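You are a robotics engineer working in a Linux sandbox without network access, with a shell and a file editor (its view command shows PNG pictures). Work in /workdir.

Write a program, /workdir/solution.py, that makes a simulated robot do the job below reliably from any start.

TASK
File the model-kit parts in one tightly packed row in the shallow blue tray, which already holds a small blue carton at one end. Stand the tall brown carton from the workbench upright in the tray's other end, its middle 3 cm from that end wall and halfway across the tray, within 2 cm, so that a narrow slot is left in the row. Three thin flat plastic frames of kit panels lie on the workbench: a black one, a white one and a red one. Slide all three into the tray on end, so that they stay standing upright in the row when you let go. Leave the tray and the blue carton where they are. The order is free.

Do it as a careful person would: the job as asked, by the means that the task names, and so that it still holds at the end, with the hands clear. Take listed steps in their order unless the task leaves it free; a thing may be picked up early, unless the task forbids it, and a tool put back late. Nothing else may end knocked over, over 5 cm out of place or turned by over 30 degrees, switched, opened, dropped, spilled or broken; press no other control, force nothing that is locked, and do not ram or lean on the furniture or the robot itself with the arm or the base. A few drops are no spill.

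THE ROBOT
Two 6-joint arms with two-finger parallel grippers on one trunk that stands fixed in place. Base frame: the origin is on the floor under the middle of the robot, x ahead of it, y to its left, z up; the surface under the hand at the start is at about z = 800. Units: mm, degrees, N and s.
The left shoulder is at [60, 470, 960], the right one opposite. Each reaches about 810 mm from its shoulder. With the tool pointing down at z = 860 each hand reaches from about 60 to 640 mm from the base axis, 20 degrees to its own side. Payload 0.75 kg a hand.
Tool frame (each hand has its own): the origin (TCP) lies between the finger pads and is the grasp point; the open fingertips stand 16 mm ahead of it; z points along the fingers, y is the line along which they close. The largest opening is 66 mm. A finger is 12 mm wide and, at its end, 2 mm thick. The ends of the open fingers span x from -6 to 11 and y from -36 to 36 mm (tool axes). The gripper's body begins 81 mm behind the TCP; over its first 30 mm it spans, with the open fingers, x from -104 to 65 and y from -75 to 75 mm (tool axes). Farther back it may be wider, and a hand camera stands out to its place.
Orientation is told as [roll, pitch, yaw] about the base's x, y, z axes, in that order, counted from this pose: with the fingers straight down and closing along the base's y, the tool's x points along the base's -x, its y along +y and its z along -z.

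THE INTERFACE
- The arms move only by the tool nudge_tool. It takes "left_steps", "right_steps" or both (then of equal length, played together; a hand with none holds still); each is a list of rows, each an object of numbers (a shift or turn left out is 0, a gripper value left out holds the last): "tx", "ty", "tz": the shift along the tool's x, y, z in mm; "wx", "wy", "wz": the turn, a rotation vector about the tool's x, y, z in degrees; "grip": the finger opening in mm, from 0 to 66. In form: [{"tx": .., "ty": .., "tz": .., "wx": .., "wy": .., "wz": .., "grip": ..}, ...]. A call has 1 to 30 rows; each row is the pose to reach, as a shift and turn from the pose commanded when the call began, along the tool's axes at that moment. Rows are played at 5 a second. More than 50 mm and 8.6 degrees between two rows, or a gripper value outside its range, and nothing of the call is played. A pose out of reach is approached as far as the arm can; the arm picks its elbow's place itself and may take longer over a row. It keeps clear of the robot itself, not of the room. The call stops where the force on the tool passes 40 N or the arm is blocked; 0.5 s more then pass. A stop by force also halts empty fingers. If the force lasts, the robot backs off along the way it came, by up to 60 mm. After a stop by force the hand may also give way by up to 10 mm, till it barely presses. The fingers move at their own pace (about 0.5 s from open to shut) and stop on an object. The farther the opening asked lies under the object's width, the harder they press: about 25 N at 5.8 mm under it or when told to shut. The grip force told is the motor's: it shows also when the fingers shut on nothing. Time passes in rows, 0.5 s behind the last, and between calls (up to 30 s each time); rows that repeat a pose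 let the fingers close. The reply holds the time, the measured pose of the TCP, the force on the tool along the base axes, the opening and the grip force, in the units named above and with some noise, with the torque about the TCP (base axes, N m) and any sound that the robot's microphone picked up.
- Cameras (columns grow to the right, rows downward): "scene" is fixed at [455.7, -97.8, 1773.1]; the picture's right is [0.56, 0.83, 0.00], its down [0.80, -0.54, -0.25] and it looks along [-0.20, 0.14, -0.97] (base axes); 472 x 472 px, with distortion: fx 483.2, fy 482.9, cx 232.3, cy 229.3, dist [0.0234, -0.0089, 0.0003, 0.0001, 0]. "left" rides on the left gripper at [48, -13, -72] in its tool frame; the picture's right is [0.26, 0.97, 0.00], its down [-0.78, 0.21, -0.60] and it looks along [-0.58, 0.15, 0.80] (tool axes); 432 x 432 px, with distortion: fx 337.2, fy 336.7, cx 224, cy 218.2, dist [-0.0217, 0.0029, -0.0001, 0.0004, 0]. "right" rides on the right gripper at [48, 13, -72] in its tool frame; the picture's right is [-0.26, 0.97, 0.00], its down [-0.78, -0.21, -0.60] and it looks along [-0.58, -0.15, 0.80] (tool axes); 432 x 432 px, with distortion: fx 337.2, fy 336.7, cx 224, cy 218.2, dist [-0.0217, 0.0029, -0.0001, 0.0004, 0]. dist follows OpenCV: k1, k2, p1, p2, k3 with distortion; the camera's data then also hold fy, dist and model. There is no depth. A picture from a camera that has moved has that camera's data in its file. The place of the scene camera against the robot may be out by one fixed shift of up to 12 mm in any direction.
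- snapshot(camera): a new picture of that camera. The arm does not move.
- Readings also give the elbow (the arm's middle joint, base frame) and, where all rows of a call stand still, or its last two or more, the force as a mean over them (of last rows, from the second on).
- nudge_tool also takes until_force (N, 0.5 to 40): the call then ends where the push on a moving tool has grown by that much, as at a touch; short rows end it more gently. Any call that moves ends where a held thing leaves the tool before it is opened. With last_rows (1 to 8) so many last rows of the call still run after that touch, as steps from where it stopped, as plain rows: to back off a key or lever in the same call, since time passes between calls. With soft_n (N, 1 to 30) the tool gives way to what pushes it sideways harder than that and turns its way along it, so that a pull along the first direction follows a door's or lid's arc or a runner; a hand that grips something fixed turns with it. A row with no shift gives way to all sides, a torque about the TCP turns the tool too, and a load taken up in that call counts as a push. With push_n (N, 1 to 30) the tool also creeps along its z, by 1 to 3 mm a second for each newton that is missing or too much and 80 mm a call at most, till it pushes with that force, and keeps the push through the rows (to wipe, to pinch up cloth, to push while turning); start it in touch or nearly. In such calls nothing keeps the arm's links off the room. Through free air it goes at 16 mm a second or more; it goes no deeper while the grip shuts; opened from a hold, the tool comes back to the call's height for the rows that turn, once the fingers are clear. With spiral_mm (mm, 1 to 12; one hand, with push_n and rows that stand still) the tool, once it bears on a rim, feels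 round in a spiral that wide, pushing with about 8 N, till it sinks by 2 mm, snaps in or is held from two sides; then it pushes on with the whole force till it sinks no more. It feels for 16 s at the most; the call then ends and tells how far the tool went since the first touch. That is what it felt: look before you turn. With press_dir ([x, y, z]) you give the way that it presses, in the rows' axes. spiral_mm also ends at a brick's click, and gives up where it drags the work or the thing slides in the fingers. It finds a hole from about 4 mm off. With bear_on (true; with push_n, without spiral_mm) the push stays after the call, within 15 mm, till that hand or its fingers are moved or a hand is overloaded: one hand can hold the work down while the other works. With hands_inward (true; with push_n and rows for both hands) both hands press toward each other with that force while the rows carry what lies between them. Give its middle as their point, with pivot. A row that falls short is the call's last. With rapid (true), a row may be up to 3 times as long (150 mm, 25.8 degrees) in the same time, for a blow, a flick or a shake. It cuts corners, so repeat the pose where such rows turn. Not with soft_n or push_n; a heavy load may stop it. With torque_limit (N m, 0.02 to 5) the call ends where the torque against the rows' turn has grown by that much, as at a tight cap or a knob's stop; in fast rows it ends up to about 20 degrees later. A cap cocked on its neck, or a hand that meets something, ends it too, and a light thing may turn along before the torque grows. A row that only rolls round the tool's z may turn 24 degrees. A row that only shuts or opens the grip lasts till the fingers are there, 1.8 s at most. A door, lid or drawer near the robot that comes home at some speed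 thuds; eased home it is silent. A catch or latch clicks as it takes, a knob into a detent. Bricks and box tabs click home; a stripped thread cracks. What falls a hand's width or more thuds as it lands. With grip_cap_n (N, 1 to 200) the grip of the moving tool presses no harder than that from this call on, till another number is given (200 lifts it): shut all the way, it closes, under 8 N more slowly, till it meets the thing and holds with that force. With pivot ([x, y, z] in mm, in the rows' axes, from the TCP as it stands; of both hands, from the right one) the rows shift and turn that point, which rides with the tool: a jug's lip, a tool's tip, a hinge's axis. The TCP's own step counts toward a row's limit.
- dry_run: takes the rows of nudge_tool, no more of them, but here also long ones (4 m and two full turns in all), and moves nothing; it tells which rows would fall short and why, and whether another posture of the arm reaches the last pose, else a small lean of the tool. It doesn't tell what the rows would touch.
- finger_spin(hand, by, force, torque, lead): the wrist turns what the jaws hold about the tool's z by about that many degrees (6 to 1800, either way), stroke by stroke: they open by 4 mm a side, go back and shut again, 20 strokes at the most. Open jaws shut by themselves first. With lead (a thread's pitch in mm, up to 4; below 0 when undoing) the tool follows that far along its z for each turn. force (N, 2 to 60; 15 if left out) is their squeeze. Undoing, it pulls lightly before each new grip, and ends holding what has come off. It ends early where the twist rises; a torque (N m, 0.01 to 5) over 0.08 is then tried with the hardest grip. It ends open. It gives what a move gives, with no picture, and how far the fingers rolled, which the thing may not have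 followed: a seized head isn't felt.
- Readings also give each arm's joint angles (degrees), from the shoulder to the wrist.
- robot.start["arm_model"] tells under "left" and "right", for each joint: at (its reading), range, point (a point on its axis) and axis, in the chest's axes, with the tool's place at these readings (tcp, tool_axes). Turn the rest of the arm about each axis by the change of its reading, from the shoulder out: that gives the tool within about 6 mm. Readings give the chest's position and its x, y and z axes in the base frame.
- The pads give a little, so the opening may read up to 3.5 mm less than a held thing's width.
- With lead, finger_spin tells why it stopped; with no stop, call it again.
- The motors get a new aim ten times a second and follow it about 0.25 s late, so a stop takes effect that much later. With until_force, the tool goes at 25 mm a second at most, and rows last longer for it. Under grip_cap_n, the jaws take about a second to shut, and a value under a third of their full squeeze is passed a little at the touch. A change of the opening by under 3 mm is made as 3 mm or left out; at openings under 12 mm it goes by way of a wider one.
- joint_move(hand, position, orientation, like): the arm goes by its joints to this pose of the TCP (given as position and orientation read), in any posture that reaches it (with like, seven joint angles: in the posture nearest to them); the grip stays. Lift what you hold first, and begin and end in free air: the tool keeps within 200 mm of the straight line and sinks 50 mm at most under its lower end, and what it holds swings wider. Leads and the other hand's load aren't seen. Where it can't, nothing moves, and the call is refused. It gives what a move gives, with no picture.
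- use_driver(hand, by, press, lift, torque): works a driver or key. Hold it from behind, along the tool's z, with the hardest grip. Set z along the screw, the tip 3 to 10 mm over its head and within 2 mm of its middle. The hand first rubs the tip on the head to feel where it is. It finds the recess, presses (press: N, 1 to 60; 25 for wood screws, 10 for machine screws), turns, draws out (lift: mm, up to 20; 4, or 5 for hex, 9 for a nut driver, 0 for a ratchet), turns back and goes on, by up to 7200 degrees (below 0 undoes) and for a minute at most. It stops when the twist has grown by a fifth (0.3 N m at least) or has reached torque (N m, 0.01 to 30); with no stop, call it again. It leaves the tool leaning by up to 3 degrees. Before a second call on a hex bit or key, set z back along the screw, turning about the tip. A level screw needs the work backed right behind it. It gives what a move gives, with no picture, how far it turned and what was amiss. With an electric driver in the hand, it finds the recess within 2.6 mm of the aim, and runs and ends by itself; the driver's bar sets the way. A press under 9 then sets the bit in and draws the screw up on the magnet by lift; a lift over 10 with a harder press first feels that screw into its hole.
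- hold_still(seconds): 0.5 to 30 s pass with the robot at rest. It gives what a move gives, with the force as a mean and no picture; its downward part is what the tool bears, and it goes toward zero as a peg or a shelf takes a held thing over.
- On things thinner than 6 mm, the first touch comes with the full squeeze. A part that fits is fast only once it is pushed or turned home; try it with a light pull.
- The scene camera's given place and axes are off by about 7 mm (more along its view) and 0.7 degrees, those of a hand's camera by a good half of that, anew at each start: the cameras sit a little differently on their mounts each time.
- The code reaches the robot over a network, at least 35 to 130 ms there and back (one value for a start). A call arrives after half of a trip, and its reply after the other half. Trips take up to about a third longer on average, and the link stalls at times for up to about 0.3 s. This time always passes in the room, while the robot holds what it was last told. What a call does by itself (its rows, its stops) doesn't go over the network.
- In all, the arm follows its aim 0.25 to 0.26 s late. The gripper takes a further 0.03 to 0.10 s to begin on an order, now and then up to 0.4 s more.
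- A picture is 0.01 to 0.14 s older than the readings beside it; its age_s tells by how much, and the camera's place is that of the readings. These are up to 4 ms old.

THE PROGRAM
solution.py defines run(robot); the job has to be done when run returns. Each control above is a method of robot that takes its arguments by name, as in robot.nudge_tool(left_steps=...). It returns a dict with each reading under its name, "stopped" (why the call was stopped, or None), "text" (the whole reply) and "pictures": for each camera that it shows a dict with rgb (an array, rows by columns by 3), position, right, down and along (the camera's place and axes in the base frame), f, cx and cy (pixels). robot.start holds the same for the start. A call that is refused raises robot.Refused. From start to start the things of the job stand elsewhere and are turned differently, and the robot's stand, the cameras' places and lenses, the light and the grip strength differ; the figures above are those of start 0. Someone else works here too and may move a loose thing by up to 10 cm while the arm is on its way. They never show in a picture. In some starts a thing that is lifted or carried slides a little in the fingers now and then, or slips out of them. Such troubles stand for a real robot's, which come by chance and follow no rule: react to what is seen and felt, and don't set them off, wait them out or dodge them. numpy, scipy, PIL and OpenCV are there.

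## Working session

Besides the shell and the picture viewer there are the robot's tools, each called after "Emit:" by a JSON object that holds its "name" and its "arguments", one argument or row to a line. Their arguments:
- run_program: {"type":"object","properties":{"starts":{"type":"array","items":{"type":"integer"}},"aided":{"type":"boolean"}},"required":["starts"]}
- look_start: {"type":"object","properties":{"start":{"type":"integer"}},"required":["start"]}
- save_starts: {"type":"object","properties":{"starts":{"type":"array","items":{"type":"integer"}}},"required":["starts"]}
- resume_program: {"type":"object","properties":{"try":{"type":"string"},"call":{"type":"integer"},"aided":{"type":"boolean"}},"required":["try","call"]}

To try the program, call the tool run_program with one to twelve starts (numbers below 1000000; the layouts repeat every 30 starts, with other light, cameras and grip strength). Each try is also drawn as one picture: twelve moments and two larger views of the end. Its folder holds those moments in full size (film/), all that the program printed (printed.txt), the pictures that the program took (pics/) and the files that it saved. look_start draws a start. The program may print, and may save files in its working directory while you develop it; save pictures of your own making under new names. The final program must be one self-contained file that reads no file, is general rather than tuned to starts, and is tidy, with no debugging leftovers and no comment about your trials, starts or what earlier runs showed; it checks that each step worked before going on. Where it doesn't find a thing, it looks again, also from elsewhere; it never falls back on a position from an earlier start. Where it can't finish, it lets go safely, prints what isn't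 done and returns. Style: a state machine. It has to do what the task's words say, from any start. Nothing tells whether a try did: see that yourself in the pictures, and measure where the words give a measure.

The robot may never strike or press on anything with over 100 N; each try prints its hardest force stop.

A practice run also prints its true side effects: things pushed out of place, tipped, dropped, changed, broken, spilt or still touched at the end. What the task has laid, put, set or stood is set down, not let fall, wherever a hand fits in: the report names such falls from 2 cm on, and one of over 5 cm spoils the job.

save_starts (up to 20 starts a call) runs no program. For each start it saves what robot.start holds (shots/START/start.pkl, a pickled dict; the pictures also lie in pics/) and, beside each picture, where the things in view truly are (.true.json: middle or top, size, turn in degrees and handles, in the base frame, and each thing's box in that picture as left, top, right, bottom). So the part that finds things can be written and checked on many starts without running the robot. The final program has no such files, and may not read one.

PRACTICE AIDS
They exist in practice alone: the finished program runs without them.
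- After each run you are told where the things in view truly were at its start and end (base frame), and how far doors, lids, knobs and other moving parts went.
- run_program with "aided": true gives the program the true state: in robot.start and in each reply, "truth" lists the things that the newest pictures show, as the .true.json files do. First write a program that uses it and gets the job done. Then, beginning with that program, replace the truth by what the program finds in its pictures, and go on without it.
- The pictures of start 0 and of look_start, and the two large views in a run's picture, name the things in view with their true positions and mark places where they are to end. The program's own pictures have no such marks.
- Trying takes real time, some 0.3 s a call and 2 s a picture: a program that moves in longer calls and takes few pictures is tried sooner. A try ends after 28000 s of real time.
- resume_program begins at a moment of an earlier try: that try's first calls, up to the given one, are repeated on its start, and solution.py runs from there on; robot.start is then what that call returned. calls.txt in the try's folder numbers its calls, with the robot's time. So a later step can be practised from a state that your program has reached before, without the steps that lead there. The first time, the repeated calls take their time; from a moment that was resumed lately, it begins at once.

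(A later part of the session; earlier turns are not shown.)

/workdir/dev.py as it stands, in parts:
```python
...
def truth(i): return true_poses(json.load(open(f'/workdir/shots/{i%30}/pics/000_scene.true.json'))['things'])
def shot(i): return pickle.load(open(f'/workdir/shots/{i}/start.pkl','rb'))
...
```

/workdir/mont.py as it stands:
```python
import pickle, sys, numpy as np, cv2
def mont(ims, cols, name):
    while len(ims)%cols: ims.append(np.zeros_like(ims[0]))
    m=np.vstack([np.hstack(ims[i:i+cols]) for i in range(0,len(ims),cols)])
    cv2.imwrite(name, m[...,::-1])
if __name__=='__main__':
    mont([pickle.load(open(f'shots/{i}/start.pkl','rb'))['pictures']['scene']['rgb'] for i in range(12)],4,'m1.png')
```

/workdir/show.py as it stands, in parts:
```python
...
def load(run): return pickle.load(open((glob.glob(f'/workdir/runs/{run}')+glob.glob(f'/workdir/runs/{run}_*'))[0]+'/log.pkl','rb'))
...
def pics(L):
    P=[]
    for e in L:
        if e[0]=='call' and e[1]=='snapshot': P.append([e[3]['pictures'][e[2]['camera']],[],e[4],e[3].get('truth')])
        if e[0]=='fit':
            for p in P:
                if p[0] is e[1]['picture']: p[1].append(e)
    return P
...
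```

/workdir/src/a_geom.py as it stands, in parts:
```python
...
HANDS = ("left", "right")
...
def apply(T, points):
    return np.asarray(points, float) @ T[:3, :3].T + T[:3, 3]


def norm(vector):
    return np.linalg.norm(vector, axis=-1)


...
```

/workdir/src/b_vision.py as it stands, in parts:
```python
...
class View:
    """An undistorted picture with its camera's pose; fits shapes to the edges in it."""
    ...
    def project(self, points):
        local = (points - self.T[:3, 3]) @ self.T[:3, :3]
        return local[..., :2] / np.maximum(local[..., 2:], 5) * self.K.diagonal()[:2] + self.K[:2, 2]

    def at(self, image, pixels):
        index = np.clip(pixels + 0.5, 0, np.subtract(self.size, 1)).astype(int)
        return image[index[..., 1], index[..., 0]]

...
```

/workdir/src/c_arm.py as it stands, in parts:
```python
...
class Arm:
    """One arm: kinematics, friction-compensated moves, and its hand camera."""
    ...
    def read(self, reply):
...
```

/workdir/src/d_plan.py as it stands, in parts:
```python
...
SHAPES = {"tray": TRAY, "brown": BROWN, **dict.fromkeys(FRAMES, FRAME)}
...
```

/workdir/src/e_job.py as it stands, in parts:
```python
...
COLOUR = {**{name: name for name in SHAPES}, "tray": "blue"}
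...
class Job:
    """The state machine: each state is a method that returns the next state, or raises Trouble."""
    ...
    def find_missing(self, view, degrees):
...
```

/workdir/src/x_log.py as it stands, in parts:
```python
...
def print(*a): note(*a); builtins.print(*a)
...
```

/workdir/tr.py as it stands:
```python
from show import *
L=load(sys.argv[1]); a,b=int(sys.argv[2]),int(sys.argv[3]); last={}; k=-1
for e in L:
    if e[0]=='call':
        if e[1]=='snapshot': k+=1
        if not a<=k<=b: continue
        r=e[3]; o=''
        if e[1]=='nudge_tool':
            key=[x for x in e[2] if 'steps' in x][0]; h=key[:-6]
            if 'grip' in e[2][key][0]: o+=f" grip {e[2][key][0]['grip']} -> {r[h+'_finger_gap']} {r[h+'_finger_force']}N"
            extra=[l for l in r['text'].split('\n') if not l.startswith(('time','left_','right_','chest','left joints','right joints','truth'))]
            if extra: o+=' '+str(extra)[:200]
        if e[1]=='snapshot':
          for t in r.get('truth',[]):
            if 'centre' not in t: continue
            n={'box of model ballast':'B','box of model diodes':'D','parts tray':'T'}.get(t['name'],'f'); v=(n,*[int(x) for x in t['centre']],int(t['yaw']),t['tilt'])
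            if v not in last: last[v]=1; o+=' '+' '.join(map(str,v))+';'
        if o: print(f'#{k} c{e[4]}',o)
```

```bash
cd /workdir && python show.py 014_start2 '48,61,62,63,64,65' 1.4 && cp m1.png m2.png && python show.py 014_start6 '48,54' 2 && python tr.py 014_start2 40 70; python tr.py 014_start5 40 70; python - <<'E'
from show import *
L=load('014_start6');P=pics(L)
for i,p in enumerate(P):
    if p[0]['rgb'].shape[0]==472:
        print(i,[(e[4],round(e[10],2),round(e[11],2)) for e in p[1] if e[4]=='blue'])
E
```

```text
#40 c197  B 402 -11 849 -1 0; f 403 -44 849 -1 97; f 322 127 825 -30 0; f 325 339 801 -39 0; T 401 -48 812 -90 0; D 401 -78 839 -90 0;
#41 c201  f 402 -65 961 180 90;
#42 c204  f 400 -59 930 180 90;
#43 c209  f 403 -39 849 -1 90; f 401 -45 923 180 89;
#44 c215  f 402 -44 912 180 89;
#45 c226  f 402 -45 886 180 89;
#46 c239  f 399 -44 854 180 89;
#47 c244  B 402 -10 849 0 0; f 403 -37 849 0 90; f 399 -40 849 -180 90;
#47 c245  grip 59.0 -> 59.4 0.0N
#47 c247  grip 66.0 -> 66.0 0.1N
#48 c250  B 402 -11 849 0 0;
#53 c267  grip 0.0 -> 54.8 9.1N
#54 c270  f 324 339 823 -39 0;
#54 c279  grip 66.0 -> 66.0 0.1N
#55 c283  f 322 168 801 -29 0;
#59 c299  grip 0.0 -> 54.4 9.2N
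#60 c302  f 324 172 832 -31 1;
#61 c306  f 398 -60 964 -180 90;
#62 c309  f 401 -61 928 180 90;
#63 c313  f 401 -44 923 180 90;
#64 c319  f 401 -43 914 -180 90;
#65 c325  f 400 -40 849 180 90; f 402 -42 910 180 90;
#40 c195  B 402 -11 849 0 0; f 399 -38 849 -180 90; f 403 -63 963 180 90; f 268 193 801 113 0; D 400 -78 839 -90 0; T 400 -48 812 -90 0;
#41 c198  f 401 -60 930 180 90;
#42 c203  f 400 -43 924 -180 89;
#43 c209  f 400 -44 911 180 89;
#44 c220  f 399 -42 889 -180 90;
#45 c234  f 401 -44 855 -180 90;
#46 c239  f 402 -37 849 -180 89; f 399 -41 849 -180 89;
#46 c240  grip 59.0 -> 59.3 0.2N
#46 c242  grip 66.0 -> 66.0 0.1N
#47 c245  f 401 -42 849 180 94; f 399 -45 849 -179 94;
#52 c262  grip 0.0 -> 54.5 8.0N
#53 c265  f 268 193 824 114 1;
#53 c274  grip 66.0 -> 66.0 0.0N
#54 c278  f 273 190 801 180 0;
#58 c292  grip 0.0 -> 54.5 8.3N
#59 c295  f 275 191 825 179 0;
#60 c300  f 397 -61 964 0 90;
#61 c303  f 403 -60 932 0 90;
#62 c308  f 401 -38 849 180 90; f 397 -42 849 180 90; f 401 -45 925 0 90;
#63 c315  f 402 -44 912 0 90;
#64 c320  f 401 -38 849 -180 90; f 398 -41 849 180 89; f 403 -43 910 0 89;
0 [('blue', np.float64(0.62), np.float32(0.89)), ('blue', np.float64(0.51), np.float32(0.41)), ('blue', np.float64(0.53), np.float32(0.41)), ('blue', np.float64(0.61), np.float32(0.43)), ('blue', np.float64(0.64), np.float32(0.89))]
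3 [('blue', np.float64(0.65), np.float32(0.89))]
14 [('blue', np.float64(0.63), np.float32(0.82))]
28 [('blue', np.float64(0.61), np.float32(0.81))]
34 [('blue', np.float64(0.63), np.float32(0.82))]
48 [('blue', np.float64(0.56), np.float32(0.81))]
54 [('blue', np.float64(0.54), np.float32(0.83)), ('blue', np.float64(0.5), np.float32(0.4)), ('blue', np.float64(0.39), np.float32(0.43)), ('blue', np.float64(0.67), np.float32(0.39)), ('blue', np.float64(0.48), np.float32(0.45)), ('blue', np.float64(0.67), np.float32(0.39))]
```

View /workdir/m2.png

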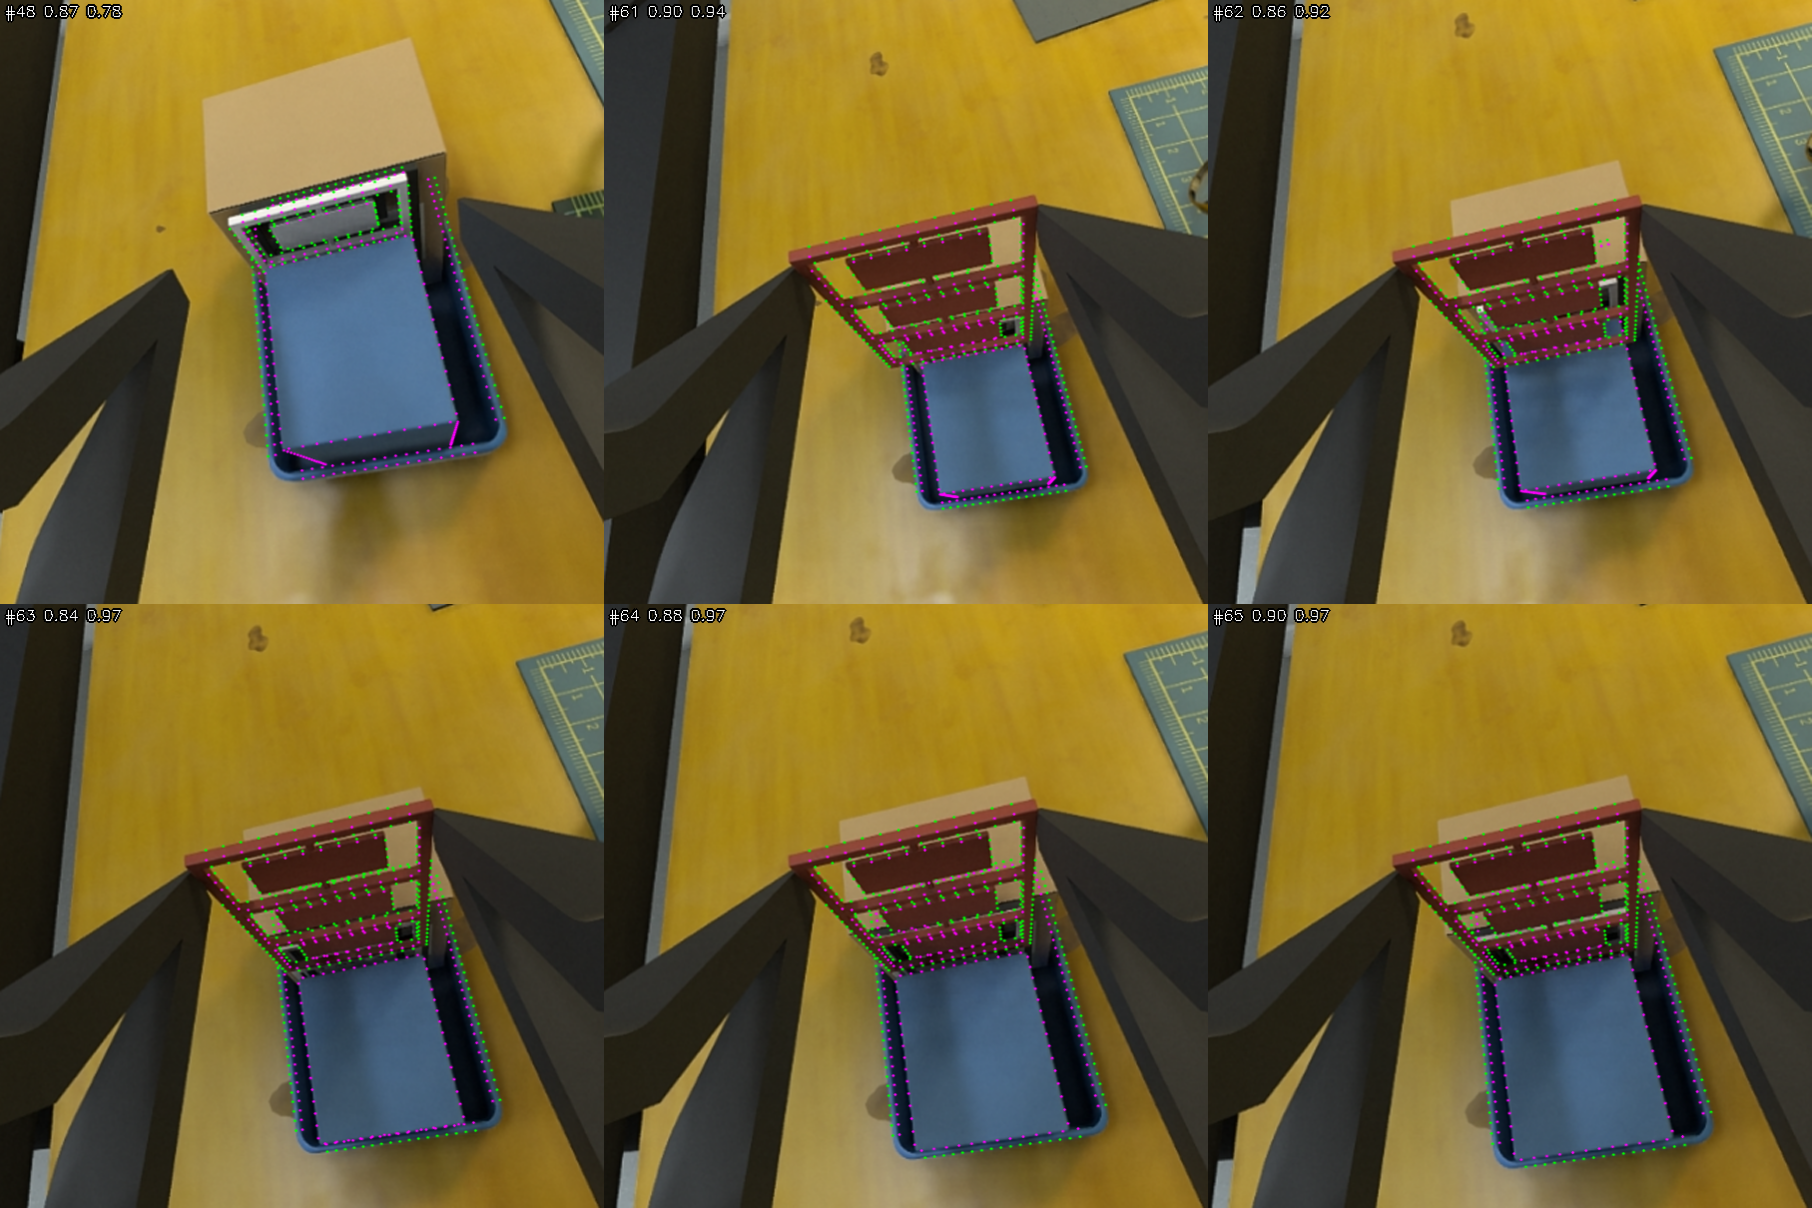

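View /workdir/m1.png

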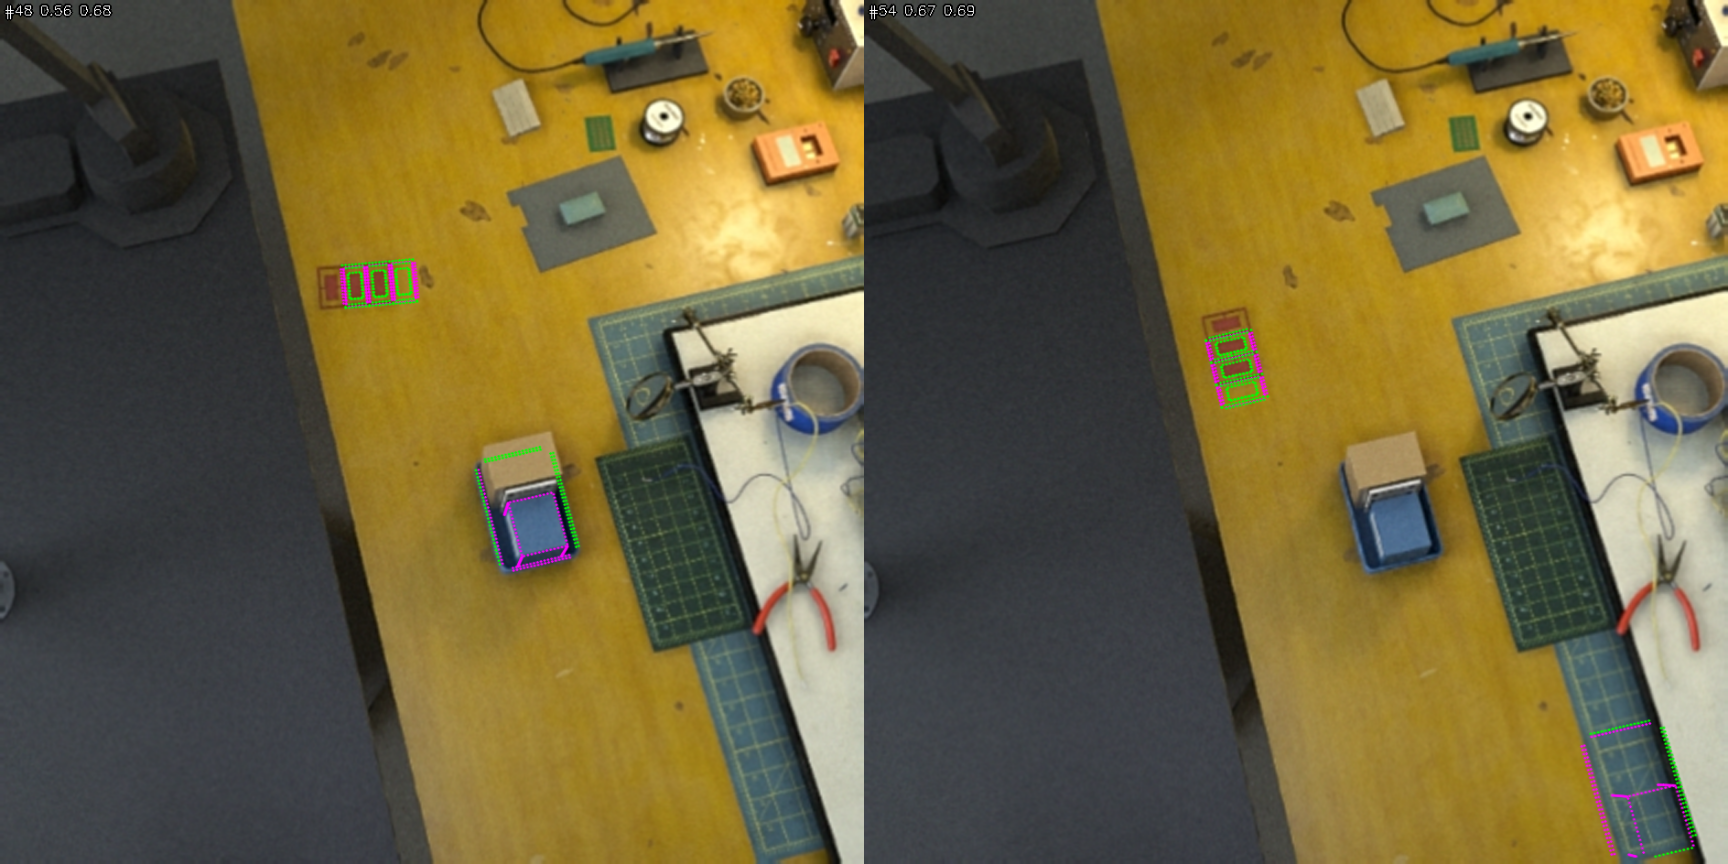

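```bash
cd /workdir && cat t_wob.py cl.py; python t_wob.py 014_start2 014_start5 014_start6 2>&1 | cut -c1-400
```

```text
from show import *
class R: pass
for run in sys.argv[1:]:
    L=load(run); r=R(); r.start=L[0][3]; a=Arm(r,'right'); st=None; o=[]
    for e in L:
        if e[0]=='state':
            if o: print(run,' '.join(o))
            st=e[1]; o=[]; hold=e[3]['hold']; y0=None
        if st=='FILE_FRAME' and e[0]=='call' and e[1]=='nudge_tool':
            a.read(e[3]); f=a.reading@hold@FOOT
            if f[2,3]<897 and a.gap<56: o.append('%.1f,%.1f,%d'%(f[0,3]%50 if f[0,3]%50<25 else f[0,3]%50-50,wrap(f[1,3],50),f[2,3]-800))
        if st=='FILE_FRAME' and e[0]=='call' and e[1]=='snapshot': o.append('|')
from show import *
L=load(sys.argv[1]); h=sys.argv[2]; ids=eval('np.r_['+sys.argv[3]+']')
for e in L:
    if e[0]=='call' and e[4] in ids and h+'_position' in e[3]:
        r=e[3]; print(e[4],e[1][:5],len(e[2].get(h+'_steps',[])),r['time'],r[h+'_position'],r[h+'_orientation'],r[h+'_force'],r[h+'_finger_gap'],r[h+'_finger_force'],[l for l in r['text'].split('\n') if 'sound' in l or 'heard' in l])
014_start2 | -3.4,-8.3,82 | -2.2,8.4,80 -1.2,9.4,78 -1.2,9.3,77 | -2.2,8.8,74 -1.3,8.7,70 -1.3,8.9,69 -1.9,8.8,66 | -1.4,9.0,63 -1.7,8.5,60 -1.3,8.9,56 -0.7,8.7,52 -1.0,9.0,48 -0.7,9.0,45 -1.0,8.6,42 -1.2,8.5,39 -1.3,8.7,38 | -0.8,9.6,36 -1.2,9.5,34 -1.1,9.5,30 -1.0,9.4,27 -1.9,9.4,23 -1.9,8.9,19 -2.0,8.7,14 -2.5,8.7,11 -1.7,8.2,9 -1.7,8.2,9 | -1.8,12.7,8 -1.0,14.0,7 -1.2,14.4,4 | |
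014_start2 | -3.3,-8.4,82 | -1.4,6.5,79 -1.8,5.2,75 -2.0,5.3,75 | -2.3,5.2,72 -2.0,5.8,68 -2.0,6.0,65 -1.8,6.2,64 | -2.4,6.1,62 -2.8,5.8,59 -2.3,6.0,56 -3.3,5.6,53 -2.5,5.8,48 -2.2,6.2,45 -2.8,5.6,43 -2.1,6.1,40 -2.0,6.2,39 | -2.5,6.3,36 -2.4,6.6,35 -3.6,6.3,31 -3.0,6.6,27 -3.4,6.8,24 -3.6,7.6,21 -3.3,7.9,16 -4.3,7.7,13 -4.5,7.6,10 -4.8,7.9,8 -4.8,7.8,7 | -5.6,10.8,5 -4.8,11.6,2 -4.2,11.9,2 | |
014_start5 | | | 15.5,4.8,96 15.4,4.9,92 16.5,4.3,87 16.9,4.4,86 17.0,4.6,84 | 16.8,4.5,82 17.1,4.4,80 17.1,4.7,78 17.9,4.1,74 18.0,4.1,70 18.3,4.3,66 18.5,4.2,63 18.7,4.0,61 18.3,3.9,59 | 18.4,3.6,56 18.2,3.5,53 18.7,3.7,50 18.5,3.8,48 20.3,2.9,44 20.1,2.8,42 20.2,2.6,37 20.6,2.5,34 20.9,2.7,30 21.3,2.7,28 20.8,2.3,25 21.2,2.2,24 | 16.9,6.7,22 17.5,7.2,20 17.6,7.2,19 | |
014_start5 | | | 12.0,4.1,94 12.6,4.7,91 12.9,4.7,88 12.5,5.0,85 | 13.4,4.0,82 13.8,4.3,81 13.7,4.4,78 14.0,4.6,75 13.9,4.5,71 13.9,4.5,67 14.1,5.1,64 13.8,4.9,63 13.7,4.8,61 | 13.5,4.9,59 14.0,4.7,57 13.9,5.1,55 13.5,5.2,50 14.8,4.6,48 15.1,3.8,44 16.1,4.4,39 15.4,4.0,36 15.6,3.7,33 16.6,3.4,30 16.8,2.7,27 17.4,2.4,26 | 14.5,4.7,21 15.5,5.2,19 15.7,5.5,19 | |
014_start6 | 14.8,-16.0,95 | 13.9,0.1,94 11.9,1.5,94 14.2,2.8,95 14.4,2.3,94 14.7,2.1,91 15.2,2.2,89 | 15.3,2.3,87 15.6,2.6,84 15.7,2.8,81 15.5,2.4,80 | 15.7,2.9,77 16.1,2.7,76 16.1,3.0,73 15.7,2.6,69 16.2,2.8,65 16.2,2.7,61 16.8,3.2,58 16.3,2.7,55 16.4,2.8,54 | 17.6,1.3,51 17.6,1.6,50 17.4,1.2,47 17.0,1.0,42 17.6,1.4,40 17.9,1.1,36 17.9,1.4,31 18.1,0.7,28 18.7,0.3,25 19.0,0.6,23 19.4,-0.1,20 | 17
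014_start6 | 12.4,-22.8,95 | 11.4,-4.2,93 11.5,-3.3,90 11.1,-3.3,89 | 10.9,-3.4,87 11.2,-3.3,84 11.6,-3.0,81 11.8,-2.8,79 | 11.6,-2.8,77 11.6,-2.8,75 12.6,-3.2,72 13.0,-2.7,68 12.1,-4.0,63 12.9,-4.3,61 13.1,-3.9,57 12.7,-4.7,54 13.3,-4.5,51 | 12.1,-5.1,49 12.7,-5.5,47 14.4,-6.2,45 14.8,-6.6,41 15.1,-5.8,37 14.7,-5.8,33 14.6,-6.7,29 14.9,-5.8,26 14.8,-5.7,23 15.1,-5.7,21 15.2,-5.4,20 | 16.0,-3.0,19
```

```bash
cd /workdir; cat > t_j2.py <<'E'
from show import *
class R: pass
np.set_printoptions(precision=2,suppress=True,linewidth=200,sign=' ',floatmode='fixed')
L=load(sys.argv[1]); r=R(); r.start=L[0][3]; a=Arm(r,'right'); ids=eval('np.r_['+sys.argv[2]+']'); q0=None
for e in L:
    if e[0]=='call' and 'right_position' in e[3] and e[4] in ids:
        a.read(e[3]); 
        if q0 is None: q0=a.joints
        rows=e[2].get('right_steps',[])
        print(e[4],e[1][:4],len(rows),a.joints-q0, np.array([rows[-1].get(k,0) for k in ("tx","ty","tz","wx","wy","wz")]) if rows else '', a.force); q0=a.joints
print(q0)
E
python t_j2.py 014_start2 306:326
```

```text
307 nudg 6 [ 0.00  0.00  0.00  0.00  0.00  0.00] [-44.29   3.26  26.96   0.29  -1.40   0.99] [ 4.40  2.30  5.20]
308 hold 0 [ 0.02 -0.03  0.07  0.07 -0.11 -0.02]  [ 3.60  1.20  6.40]
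310 nudg 3 [ 1.72  1.64 -1.97  0.61 -1.19  0.97] [13.15  2.23 14.31 -0.08  0.64 -0.30] [-11.40 -10.30   0.30]
311 nudg 2 [ 0.06  0.43 -0.13  0.08  0.00  0.01] [-7.22 -3.01  2.25  0.27 -0.25  0.41] [-1.00 -1.30  5.10]
312 hold 0 [ 0.00  0.01  0.01  0.01 -0.00 -0.02]  [-0.50 -1.20  4.40]
314 nudg 2 [ 0.00  0.31  0.06  0.43 -0.00 -0.70] [-1.52  0.38  1.42  0.07  0.01  0.06] [ 0.30 -1.20  3.90]
315 nudg 2 [-0.01  0.45 -0.03  0.46  0.03 -0.62] [-3.06 -0.07  1.83  0.00  0.02 -0.00] [ 0.80 -1.20  4.00]
316 nudg 2 [ 0.04  0.25  0.13  0.38 -0.16 -0.66] [-2.62 -0.06  1.56  0.00  0.02 -0.00] [ 3.60  1.10  5.60]
317 nudg 1 [-0.01  0.17  0.04  0.14  0.05 -0.30] [-0.91 -0.02  0.55  0.00  0.01 -0.00] [ 2.90  1.20  5.30]
318 hold 0 [ 0.00  0.00  0.00  0.00  0.00  0.00]  [ 3.60  1.50  5.80]
320 nudg 2 [ 0.03  0.14  0.15  0.31 -0.18 -0.35] [-1.27  0.66  1.09 -0.04  0.06 -0.13] [ 3.30  2.10  5.80]
321 nudg 2 [-0.04  0.27  0.01  0.21 -0.00 -0.26] [-2.14 -0.48  1.17  0.13  0.06 -0.00] [ 1.70  0.70  5.20]
322 nudg 2 [ 0.02  0.17 -0.01  0.58 -0.04 -0.49] [-2.83 -0.06  1.44  0.00  0.02 -0.00] [ 0.70 -0.50  6.60]
323 nudg 2 [-0.04  0.10  0.21  0.93  0.10 -1.05] [-3.91  1.27  0.67 -0.16  0.02  0.09] [ 1.70  2.30  9.40]
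324 hold 0 [ 0.03 -0.04  0.08  0.09 -0.12 -0.07]  [ 2.30  3.20  9.90]
[  34.92   22.35  101.42   79.04   47.50   68.39]
```

```bash
cd /workdir && cat t_find.py; cat > t_cand.py <<'E'
from dev import *
_loc=View.locate; C=[]
def loc(s,shape,colour,*a,**k):
    f=_loc(s,shape,colour,*a,**k); C.append((colour,f)); return f
View.locate=loc
note=lambda *a:None
for i in eval(sys.argv[1]):
    st=shot(i); j=Job.__new__(Job); j.where={}; j.row={}; C.clear()
    j.find_missing(View(st['pictures']['scene']),0.7); t=truth(i); o=''
    for n in SHAPES:
        fs=[f for c,f in C if c==COLOUR[n]]
        ok=lambda f: norm(f.T[:2,3]-t[n][:2,3])<22
        a=max([f for f in fs if ok(f)],default=None); b=max([f for f in fs if norm(f.T[:2,3]-t[n][:2,3])>50],default=None)
        o+=f' {n} '+(f'{a.edges:.2f}/{a.colour:.2f}' if a else '   -     ')+' '+(f'({b.edges:.2f}/{b.colour:.2f})' if b else ' '*11)
    print('%2d'%i,o,flush=True)
E
export OMP_NUM_THREADS=1; (python t_cand.py 'range(20)' > o1.txt &  python t_cand.py 'range(20,40)' > o2.txt; wait); cat o1.txt o2.txt
```

```text
from dev import *
from multiprocessing import Pool
cv2.setNumThreads(1)
def one(i):
    v=View(shot(i)['pictures']['scene']); W=truth(i); o=f'{i}';  bad=False; S=[]
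    TH=(*[(c,FRAME,c,801.3,1,180) for c in ('white','red','black')],('tray',TRAY,'blue',800,25,360),('brown',BROWN,'brown',800,90,180))
    ref={n:v.locate(sh,c,W[n],(8,8,4),(.7,.7,1.5)) for n,sh,c,z,rim,per in TH}
    t=time.time()
    for n,sh,c,z,rim,per in TH:
        f=v.find(sh,c,z,rim,.7); r=ref[n]
        if f is None:
            S.append((n,False,0,0))
            o+=f' | {n} none (ref {r.edges:.2f} {r.colour:.2f})'; bad=True
            continue
        if n=='tray':
            P=[(x,y-30,74) for x in (-12,0,12) for y in (-15,0,15)]
            T=max((f.T,f.T@turn(z=180)),key=lambda T:v.at(v.channels[...,0]*v.colours['blue'],v.project(apply(T,P))).mean())
            f=v.locate(sh,c,T,2,.7)
        v.ignore(apply(f.T,sh.edges[:,0]))
        d=f.T[:2,3]-r.T[:2,3]; dy=wrap(yaw_of(f.T)-yaw_of(W[n]),per)
        ok=norm(d)<5 and abs(dy)<4; S.append((n,ok,f.edges,f.colour))
        if not ok: bad=True; o+=f' | {n} {d} {dy:.0f} {f.edges:.2f} {f.colour:.2f} (ref {r.edges:.2f} {r.colour:.2f})'
    return bad,o+' %.1fs'%(time.time()-t),S
if __name__=='__main__':
    R=Pool(2).map(one,range(40))
    for b,o,S in R:
        if b: print(o)
    for k in range(5): print(R[0][2][k][0],sum(r[2][k][1] for r in R),[np.round(100*np.percentile([r[2][k][j] for r in R if r[2][k][1]],[0,10,50])) for j in (2,3)])Traceback (most recent call last):
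  File "/workdir/t_cand.py", line 9, in <module>
    j.find_missing(View(st['pictures']['scene']),0.7); t=truth(i); o=''
    ~~~~~~~~~~~~~~^^^^^^^^^^^^^^^^^^^^^^^^^^^^^^^^^^^
  File "/workdir/src/e_job.py", line 299, in find_missing
    note(name, six(self.where[name])[[0, 1, 5]].astype(int), fit.edges, float(fit.colour))
    ^^^^
NameError: name 'note' is not defined. Did you mean: 'None'?
Traceback (most recent call last):
  File "/workdir/t_cand.py", line 9, in <module>
    j.find_missing(View(st['pictures']['scene']),0.7); t=truth(i); o=''
    ~~~~~~~~~~~~~~^^^^^^^^^^^^^^^^^^^^^^^^^^^^^^^^^^^
  File "/workdir/src/e_job.py", line 299, in find_missing
    note(name, six(self.where[name])[[0, 1, 5]].astype(int), fit.edges, float(fit.colour))
    ^^^^
NameError: name 'note' is not defined. Did you mean: 'None'?
```

```bash
cd /workdir && echo "def note(*a): pass" >> dev.py; export OMP_NUM_THREADS=1; (python t_cand.py 'range(20)' > o1.txt &  python t_cand.py 'range(20,40)' > o2.txt; wait); cat o1.txt o2.txt
```

```text
 0  tray 0.60/0.83 (0.71/0.12) brown 0.97/0.88             white 1.00/0.84             red 0.94/0.88             black 1.00/0.94            
 1  tray 0.63/0.60 (0.68/0.51) brown 0.76/1.00             white 0.91/0.84 (0.17/0.16) red 0.92/0.95             black 0.94/0.86            
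 2  tray 0.72/0.87 (0.59/0.24) brown 0.82/1.00             white 0.99/0.99             red 0.98/0.90             black 0.99/0.73            
 3  tray 0.80/0.74 (0.68/0.15) brown 0.94/0.79 (0.34/0.79) white 0.99/0.98             red 0.99/0.98             black 0.99/0.66            
 4  tray    -      (0.69/0.22) brown    -                  white 0.71/0.69             red    -      (0.43/0.17) black    -                 
 5  tray 0.83/0.84 (0.59/0.14) brown 0.95/0.89 (0.72/0.92) white 0.96/0.79             red 0.93/0.50             black 1.00/0.60            
 6  tray 0.62/0.89 (0.54/0.41) brown 0.71/0.73             white    -      (0.43/0.53) red 0.99/0.89             black 0.90/0.79            
 7  tray 0.80/0.87 (0.58/0.14) brown 0.70/0.93             white 1.00/1.00             red 0.96/0.58             black 1.00/0.96            
 8  tray 0.76/0.86 (0.63/0.25) brown 0.63/0.87 (0.59/0.99) white 0.98/0.98             red 0.86/0.82             black 0.99/0.99            
 9  tray 0.87/0.78 (0.69/0.18) brown 0.86/0.52             white 1.00/0.92             red 0.98/0.96             black 1.00/0.57            
10  tray    -      (0.69/0.09) brown    -                  white    -                  red    -                  black    -                 
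11  tray 0.71/0.70             brown    -      (0.48/0.74) white 0.99/0.96             red 0.55/0.42 (0.46/0.37) black 1.00/0.84            
12  tray 0.85/0.96 (0.47/0.24) brown 0.91/1.00             white 1.00/0.96             red 0.96/0.98             black 0.99/0.92            
13  tray 0.81/0.81 (0.67/0.23) brown    -      (0.59/0.20) white 0.96/0.99             red 0.91/0.76             black 0.95/0.73            
14  tray 0.78/0.98 (0.54/0.16) brown 0.92/0.76 (0.43/0.14) white 0.98/0.73 (1.00/0.00) red 0.99/0.94             black 1.00/0.98            
15  tray 0.85/0.82             brown 0.96/1.00 (0.50/0.18) white 0.99/0.90             red 0.96/0.88             black 0.99/0.48            
16  tray 0.91/0.88 (0.69/0.26) brown 0.89/0.81 (0.66/0.99) white 0.99/0.98             red 0.99/0.97             black 0.97/0.65            
17  tray 0.80/0.93 (0.69/0.30) brown 0.96/1.00             white 1.00/0.97 (0.99/0.01) red 0.99/0.94             black 0.99/0.98            
18  tray 0.89/0.79 (0.58/0.31) brown 0.94/0.65             white 1.00/0.98 (0.35/0.80) red 0.99/0.90             black 0.99/0.63            
19  tray 0.91/0.91 (0.59/0.14) brown 0.87/1.00             white 1.00/0.95             red 0.97/0.97             black 1.00/0.89            
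20  tray 0.56/0.74 (0.80/0.25) brown 0.83/0.85 (0.60/0.90) white 0.99/0.99 (1.00/0.01) red    -      (0.38/0.14) black 1.00/0.98            
21  tray 0.65/0.78 (0.73/0.25) brown 0.76/0.94             white 0.99/0.86             red 0.77/0.67             black 1.00/0.77            
22  tray 0.80/0.66             brown 0.60/0.87 (0.59/0.17) white 1.00/0.89             red 0.98/0.97             black 1.00/0.78            
23  tray 0.85/0.94 (0.63/0.17) brown 0.81/0.97             white 1.00/0.95             red 0.98/0.83             black 0.97/0.97            
24  tray 0.66/0.71 (0.55/0.18) brown 0.70/0.79             white 1.00/0.97             red 0.98/0.91             black 1.00/0.75            
25  tray 0.59/0.87 (0.59/0.10) brown 0.94/1.00             white 0.91/0.75             red 0.99/0.90             black 0.89/0.89            
26  tray 0.78/0.72 (0.61/0.20) brown 0.60/0.72 (0.43/0.88) white 1.00/0.97             red 0.99/0.86             black 1.00/0.68            
27  tray 0.79/0.81 (0.52/0.10) brown 0.91/0.99 (0.76/0.96) white 0.75/0.58 (0.36/0.74) red 0.85/0.75 (0.20/0.09) black 0.90/0.86            
28  tray    -      (0.64/0.64) brown    -                  white    -      (0.98/0.01) red 0.65/0.48             black 0.98/0.98            
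29  tray 0.64/0.79 (0.64/0.52) brown 0.95/1.00             white 1.00/1.00             red 0.98/0.96             black 1.00/0.70            
30  tray 0.88/0.81 (0.58/0.19) brown 0.96/0.81             white 1.00/1.00             red 0.96/0.94             black 0.99/0.76            
31  tray 0.75/0.90             brown    -                  white 0.71/0.65             red    -                  black 0.98/0.63            
32  tray 0.83/0.97 (0.68/0.43) brown 0.99/1.00             white 0.96/1.00             red 0.90/0.70             black 0.97/0.91            
33  tray 0.75/0.88 (0.74/0.33) brown 1.00/1.00             white 0.98/1.00 (0.09/0.28) red 0.36/0.30             black 0.99/0.83            
34  tray 0.92/0.79 (0.74/0.22) brown 0.95/0.80 (0.58/0.97) white 1.00/0.98             red 1.00/0.85             black 0.99/0.62            
35  tray 0.70/0.80             brown 0.92/0.76             white 0.97/0.90 (0.98/0.02) red 0.98/0.70             black 0.98/0.98            
36  tray 0.64/0.53 (0.77/0.51) brown 0.94/1.00             white 0.99/0.92             red 0.98/0.83             black 0.96/0.83            
37  tray 0.85/0.94             brown 0.86/0.78             white 1.00/0.94 (1.00/0.00) red 0.96/0.73             black 0.99/1.00            
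38  tray    -      (0.73/0.36) brown 0.66/0.87 (0.59/0.09) white 0.97/0.92             red 0.97/0.95             black 0.99/0.76            
39  tray 0.85/0.91 (0.61/0.33) brown 0.86/1.00             white 0.96/0.93 (0.98/0.00) red 0.94/0.96             black 0.98/1.00            
```

```bash
cd /workdir && cat > t_cand.py <<'E'
from dev import *
_loc=View.locate; C=[]
def ring(v,shape,T):
    hull=cv2.convexHull(np.int32(v.project(apply(T,shape.edges[:,0])))); m=np.zeros_like(v.valid)
    cv2.polylines(m,[hull],True,1,13); cv2.polylines(m,[hull],True,0,5); cv2.fillConvexPoly(m,hull,0)
    return v.colours['wood'][m>0].mean()
def loc(s,shape,colour,*a,**k):
    f=_loc(s,shape,colour,*a,**k); f.ring=ring(s,shape,f.T); C.append((colour,f)); return f
View.locate=loc
for i in eval(sys.argv[1]):
    st=shot(i); j=Job.__new__(Job); j.where={}; j.row={}; C.clear()
    j.find_missing(View(st['pictures']['scene']),0.7); t=truth(i); o=''
    for n in ('tray','brown'):
        fs=[f for c,f in C if c==COLOUR[n]]
        ok=lambda f: norm(f.T[:2,3]-t[n][:2,3])<22
        a=max([f for f in fs if ok(f)],default=None); b=max([f for f in fs if norm(f.T[:2,3]-t[n][:2,3])>50],default=None)
        o+=f' {n} '+(f'{a.edges:.2f}/{a.colour:.2f}/{a.ring:.2f}' if a else '   -          ')+' '+(f'({b.edges:.2f}/{b.colour:.2f}/{b.ring:.2f} {(b.T-t["tray"])[:2,3].astype(int)})' if b else ' '*24)
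    print('%2d'%i,o,flush=True)
E
export OMP_NUM_THREADS=1; (python t_cand.py '[0,1,3,5,6,8,9,11,16,20]' > o1.txt &  python t_cand.py '[22,24,26,27,28,29,32,34,36,38]' > o2.txt; wait); cat o1.txt o2.txt
python - <<'E'
from dev import *
mont([shot(i)['pictures']['scene']['rgb'] for i in (1,8,20,27,36,38)],3,'m1.png')
E
```

```text
 0  tray 0.60/0.83/0.88 (0.71/0.12/0.42 [187 117]) brown 0.97/0.88/1.00                         
 1  tray 0.63/0.60/0.80 (0.68/0.51/0.31 [ 178 -238]) brown 0.76/1.00/0.93                         
 3  tray 0.80/0.74/0.92 (0.68/0.15/0.50 [181 139]) brown 0.94/0.79/1.00 (0.34/0.79/0.47 [-179  -17])
 5  tray 0.83/0.84/0.96 (0.59/0.14/0.28 [180 102]) brown 0.95/0.89/1.00 (0.72/0.92/0.35 [82 -3])
 6  tray 0.62/0.89/0.86 (0.54/0.41/0.34 [ 173 -357]) brown 0.71/0.73/0.79                         
 8  tray 0.76/0.86/0.88 (0.63/0.25/0.49 [188 147]) brown 0.63/0.87/1.00 (0.59/0.99/0.33 [ 78 -16])
 9  tray 0.87/0.78/0.97 (0.69/0.18/0.27 [ 184 -239]) brown 0.86/0.52/1.00                         
11  tray 0.71/0.70/0.76                          brown    -           (0.48/0.74/0.36 [-166  116])
16  tray 0.91/0.88/0.86 (0.69/0.26/0.29 [177 104]) brown 0.89/0.81/0.99 (0.66/0.99/0.34 [74 -9])
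20  tray 0.56/0.74/0.63 (0.80/0.25/0.32 [ 128 -130]) brown 0.83/0.85/0.87 (0.60/0.90/0.28 [ 71 -30])
22  tray 0.80/0.66/0.78                          brown 0.60/0.87/0.78 (0.59/0.17/0.02 [223  83])
24  tray 0.66/0.71/0.79 (0.55/0.18/0.29 [174 110]) brown 0.70/0.79/0.82                         
26  tray 0.78/0.72/0.65 (0.61/0.20/0.50 [171 132]) brown 0.60/0.72/0.92 (0.43/0.88/0.38 [-184   73])
27  tray 0.79/0.81/0.96 (0.52/0.10/0.52 [171 140]) brown 0.91/0.99/0.96 (0.76/0.96/0.32 [ 71 -19])
28  tray    -           (0.64/0.64/0.38 [ 197 -257]) brown    -                                   
29  tray 0.64/0.79/0.83 (0.64/0.52/0.31 [ 175 -282]) brown 0.95/1.00/0.94                         
32  tray 0.83/0.97/0.29 (0.68/0.43/0.28 [172 112]) brown 0.99/1.00/0.53                         
34  tray 0.92/0.79/0.77 (0.74/0.22/0.26 [196 101]) brown 0.95/0.80/1.00 (0.58/0.97/0.34 [99 -1])
36  tray 0.64/0.53/0.62 (0.77/0.51/0.32 [ 171 -321]) brown 0.94/1.00/1.00                         
38  tray    -           (0.73/0.36/0.40 [ 175 -258]) brown 0.66/0.87/0.79 (0.59/0.09/0.03 [232 127])
```

View /workdir/m1.png

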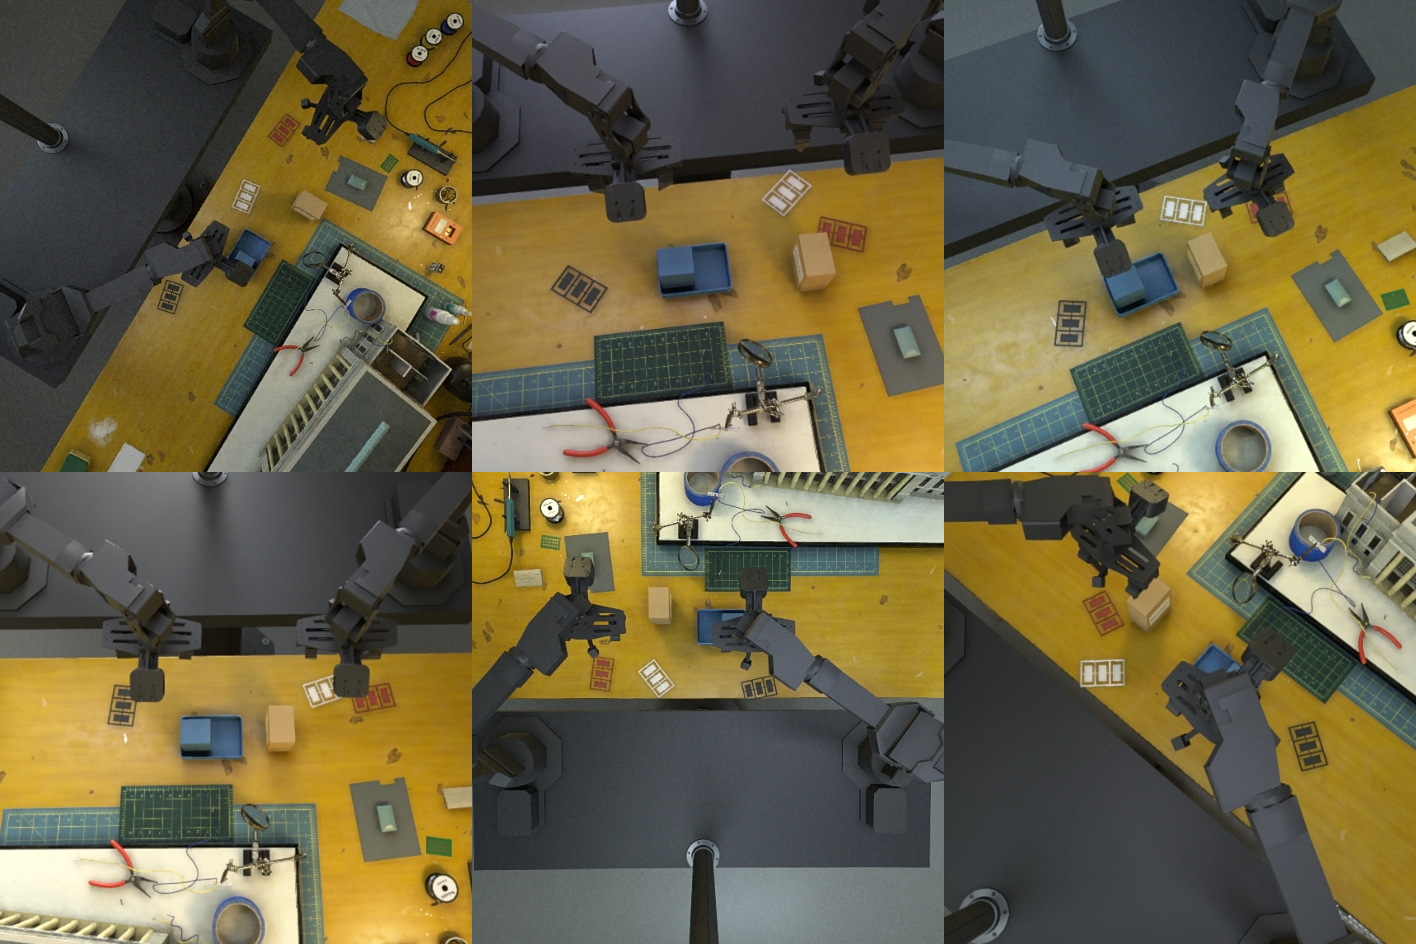

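```bash
cd /workdir && python - <<'E'
from dev import *
ims=[]
for i in range(40):
    v=View(shot(i)['pictures']['scene']); t=truth(i)['tray']
    P=apply(t,[(x,y,0) for x in range(-150,70,10) for y in range(-260,260,10)])
    w=v.at(v.colours['wood'],v.project(P)); print(i,'%.2f'%np.mean(w>.3),end='; ')
for i in (32,):
    v=View(shot(i)['pictures']['scene'])
    ims+=[np.uint8(v.rgb)]+[np.uint8(255*np.dstack([v.colours[c]]*3)) for c in ('wood','brown')]
    for h in HANDS: ims.append(cv2.resize(shot(i)['pictures'][h]['rgb'],(472,472)))
mont(ims,3,'m1.png')
E
```

```text
0 0.78; 1 0.68; 2 0.72; 3 0.82; 4 0.62; 5 0.66; 6 0.67; 7 0.81; 8 0.79; 9 0.81; 10 0.72; 11 0.72; 12 0.84; 13 0.83; 14 0.78; 15 0.82; 16 0.81; 17 0.59; 18 0.83; 19 0.82; 20 0.69; 21 0.68; 22 0.70; 23 0.73; 24 0.75; 25 0.61; 26 0.74; 27 0.81; 28 0.61; 29 0.71; 30 0.82; 31 0.76; 32 0.44; 33 0.75; 34 0.79; 35 0.79; 36 0.62; 37 0.79; 38 0.54; 39 0.73; 
```

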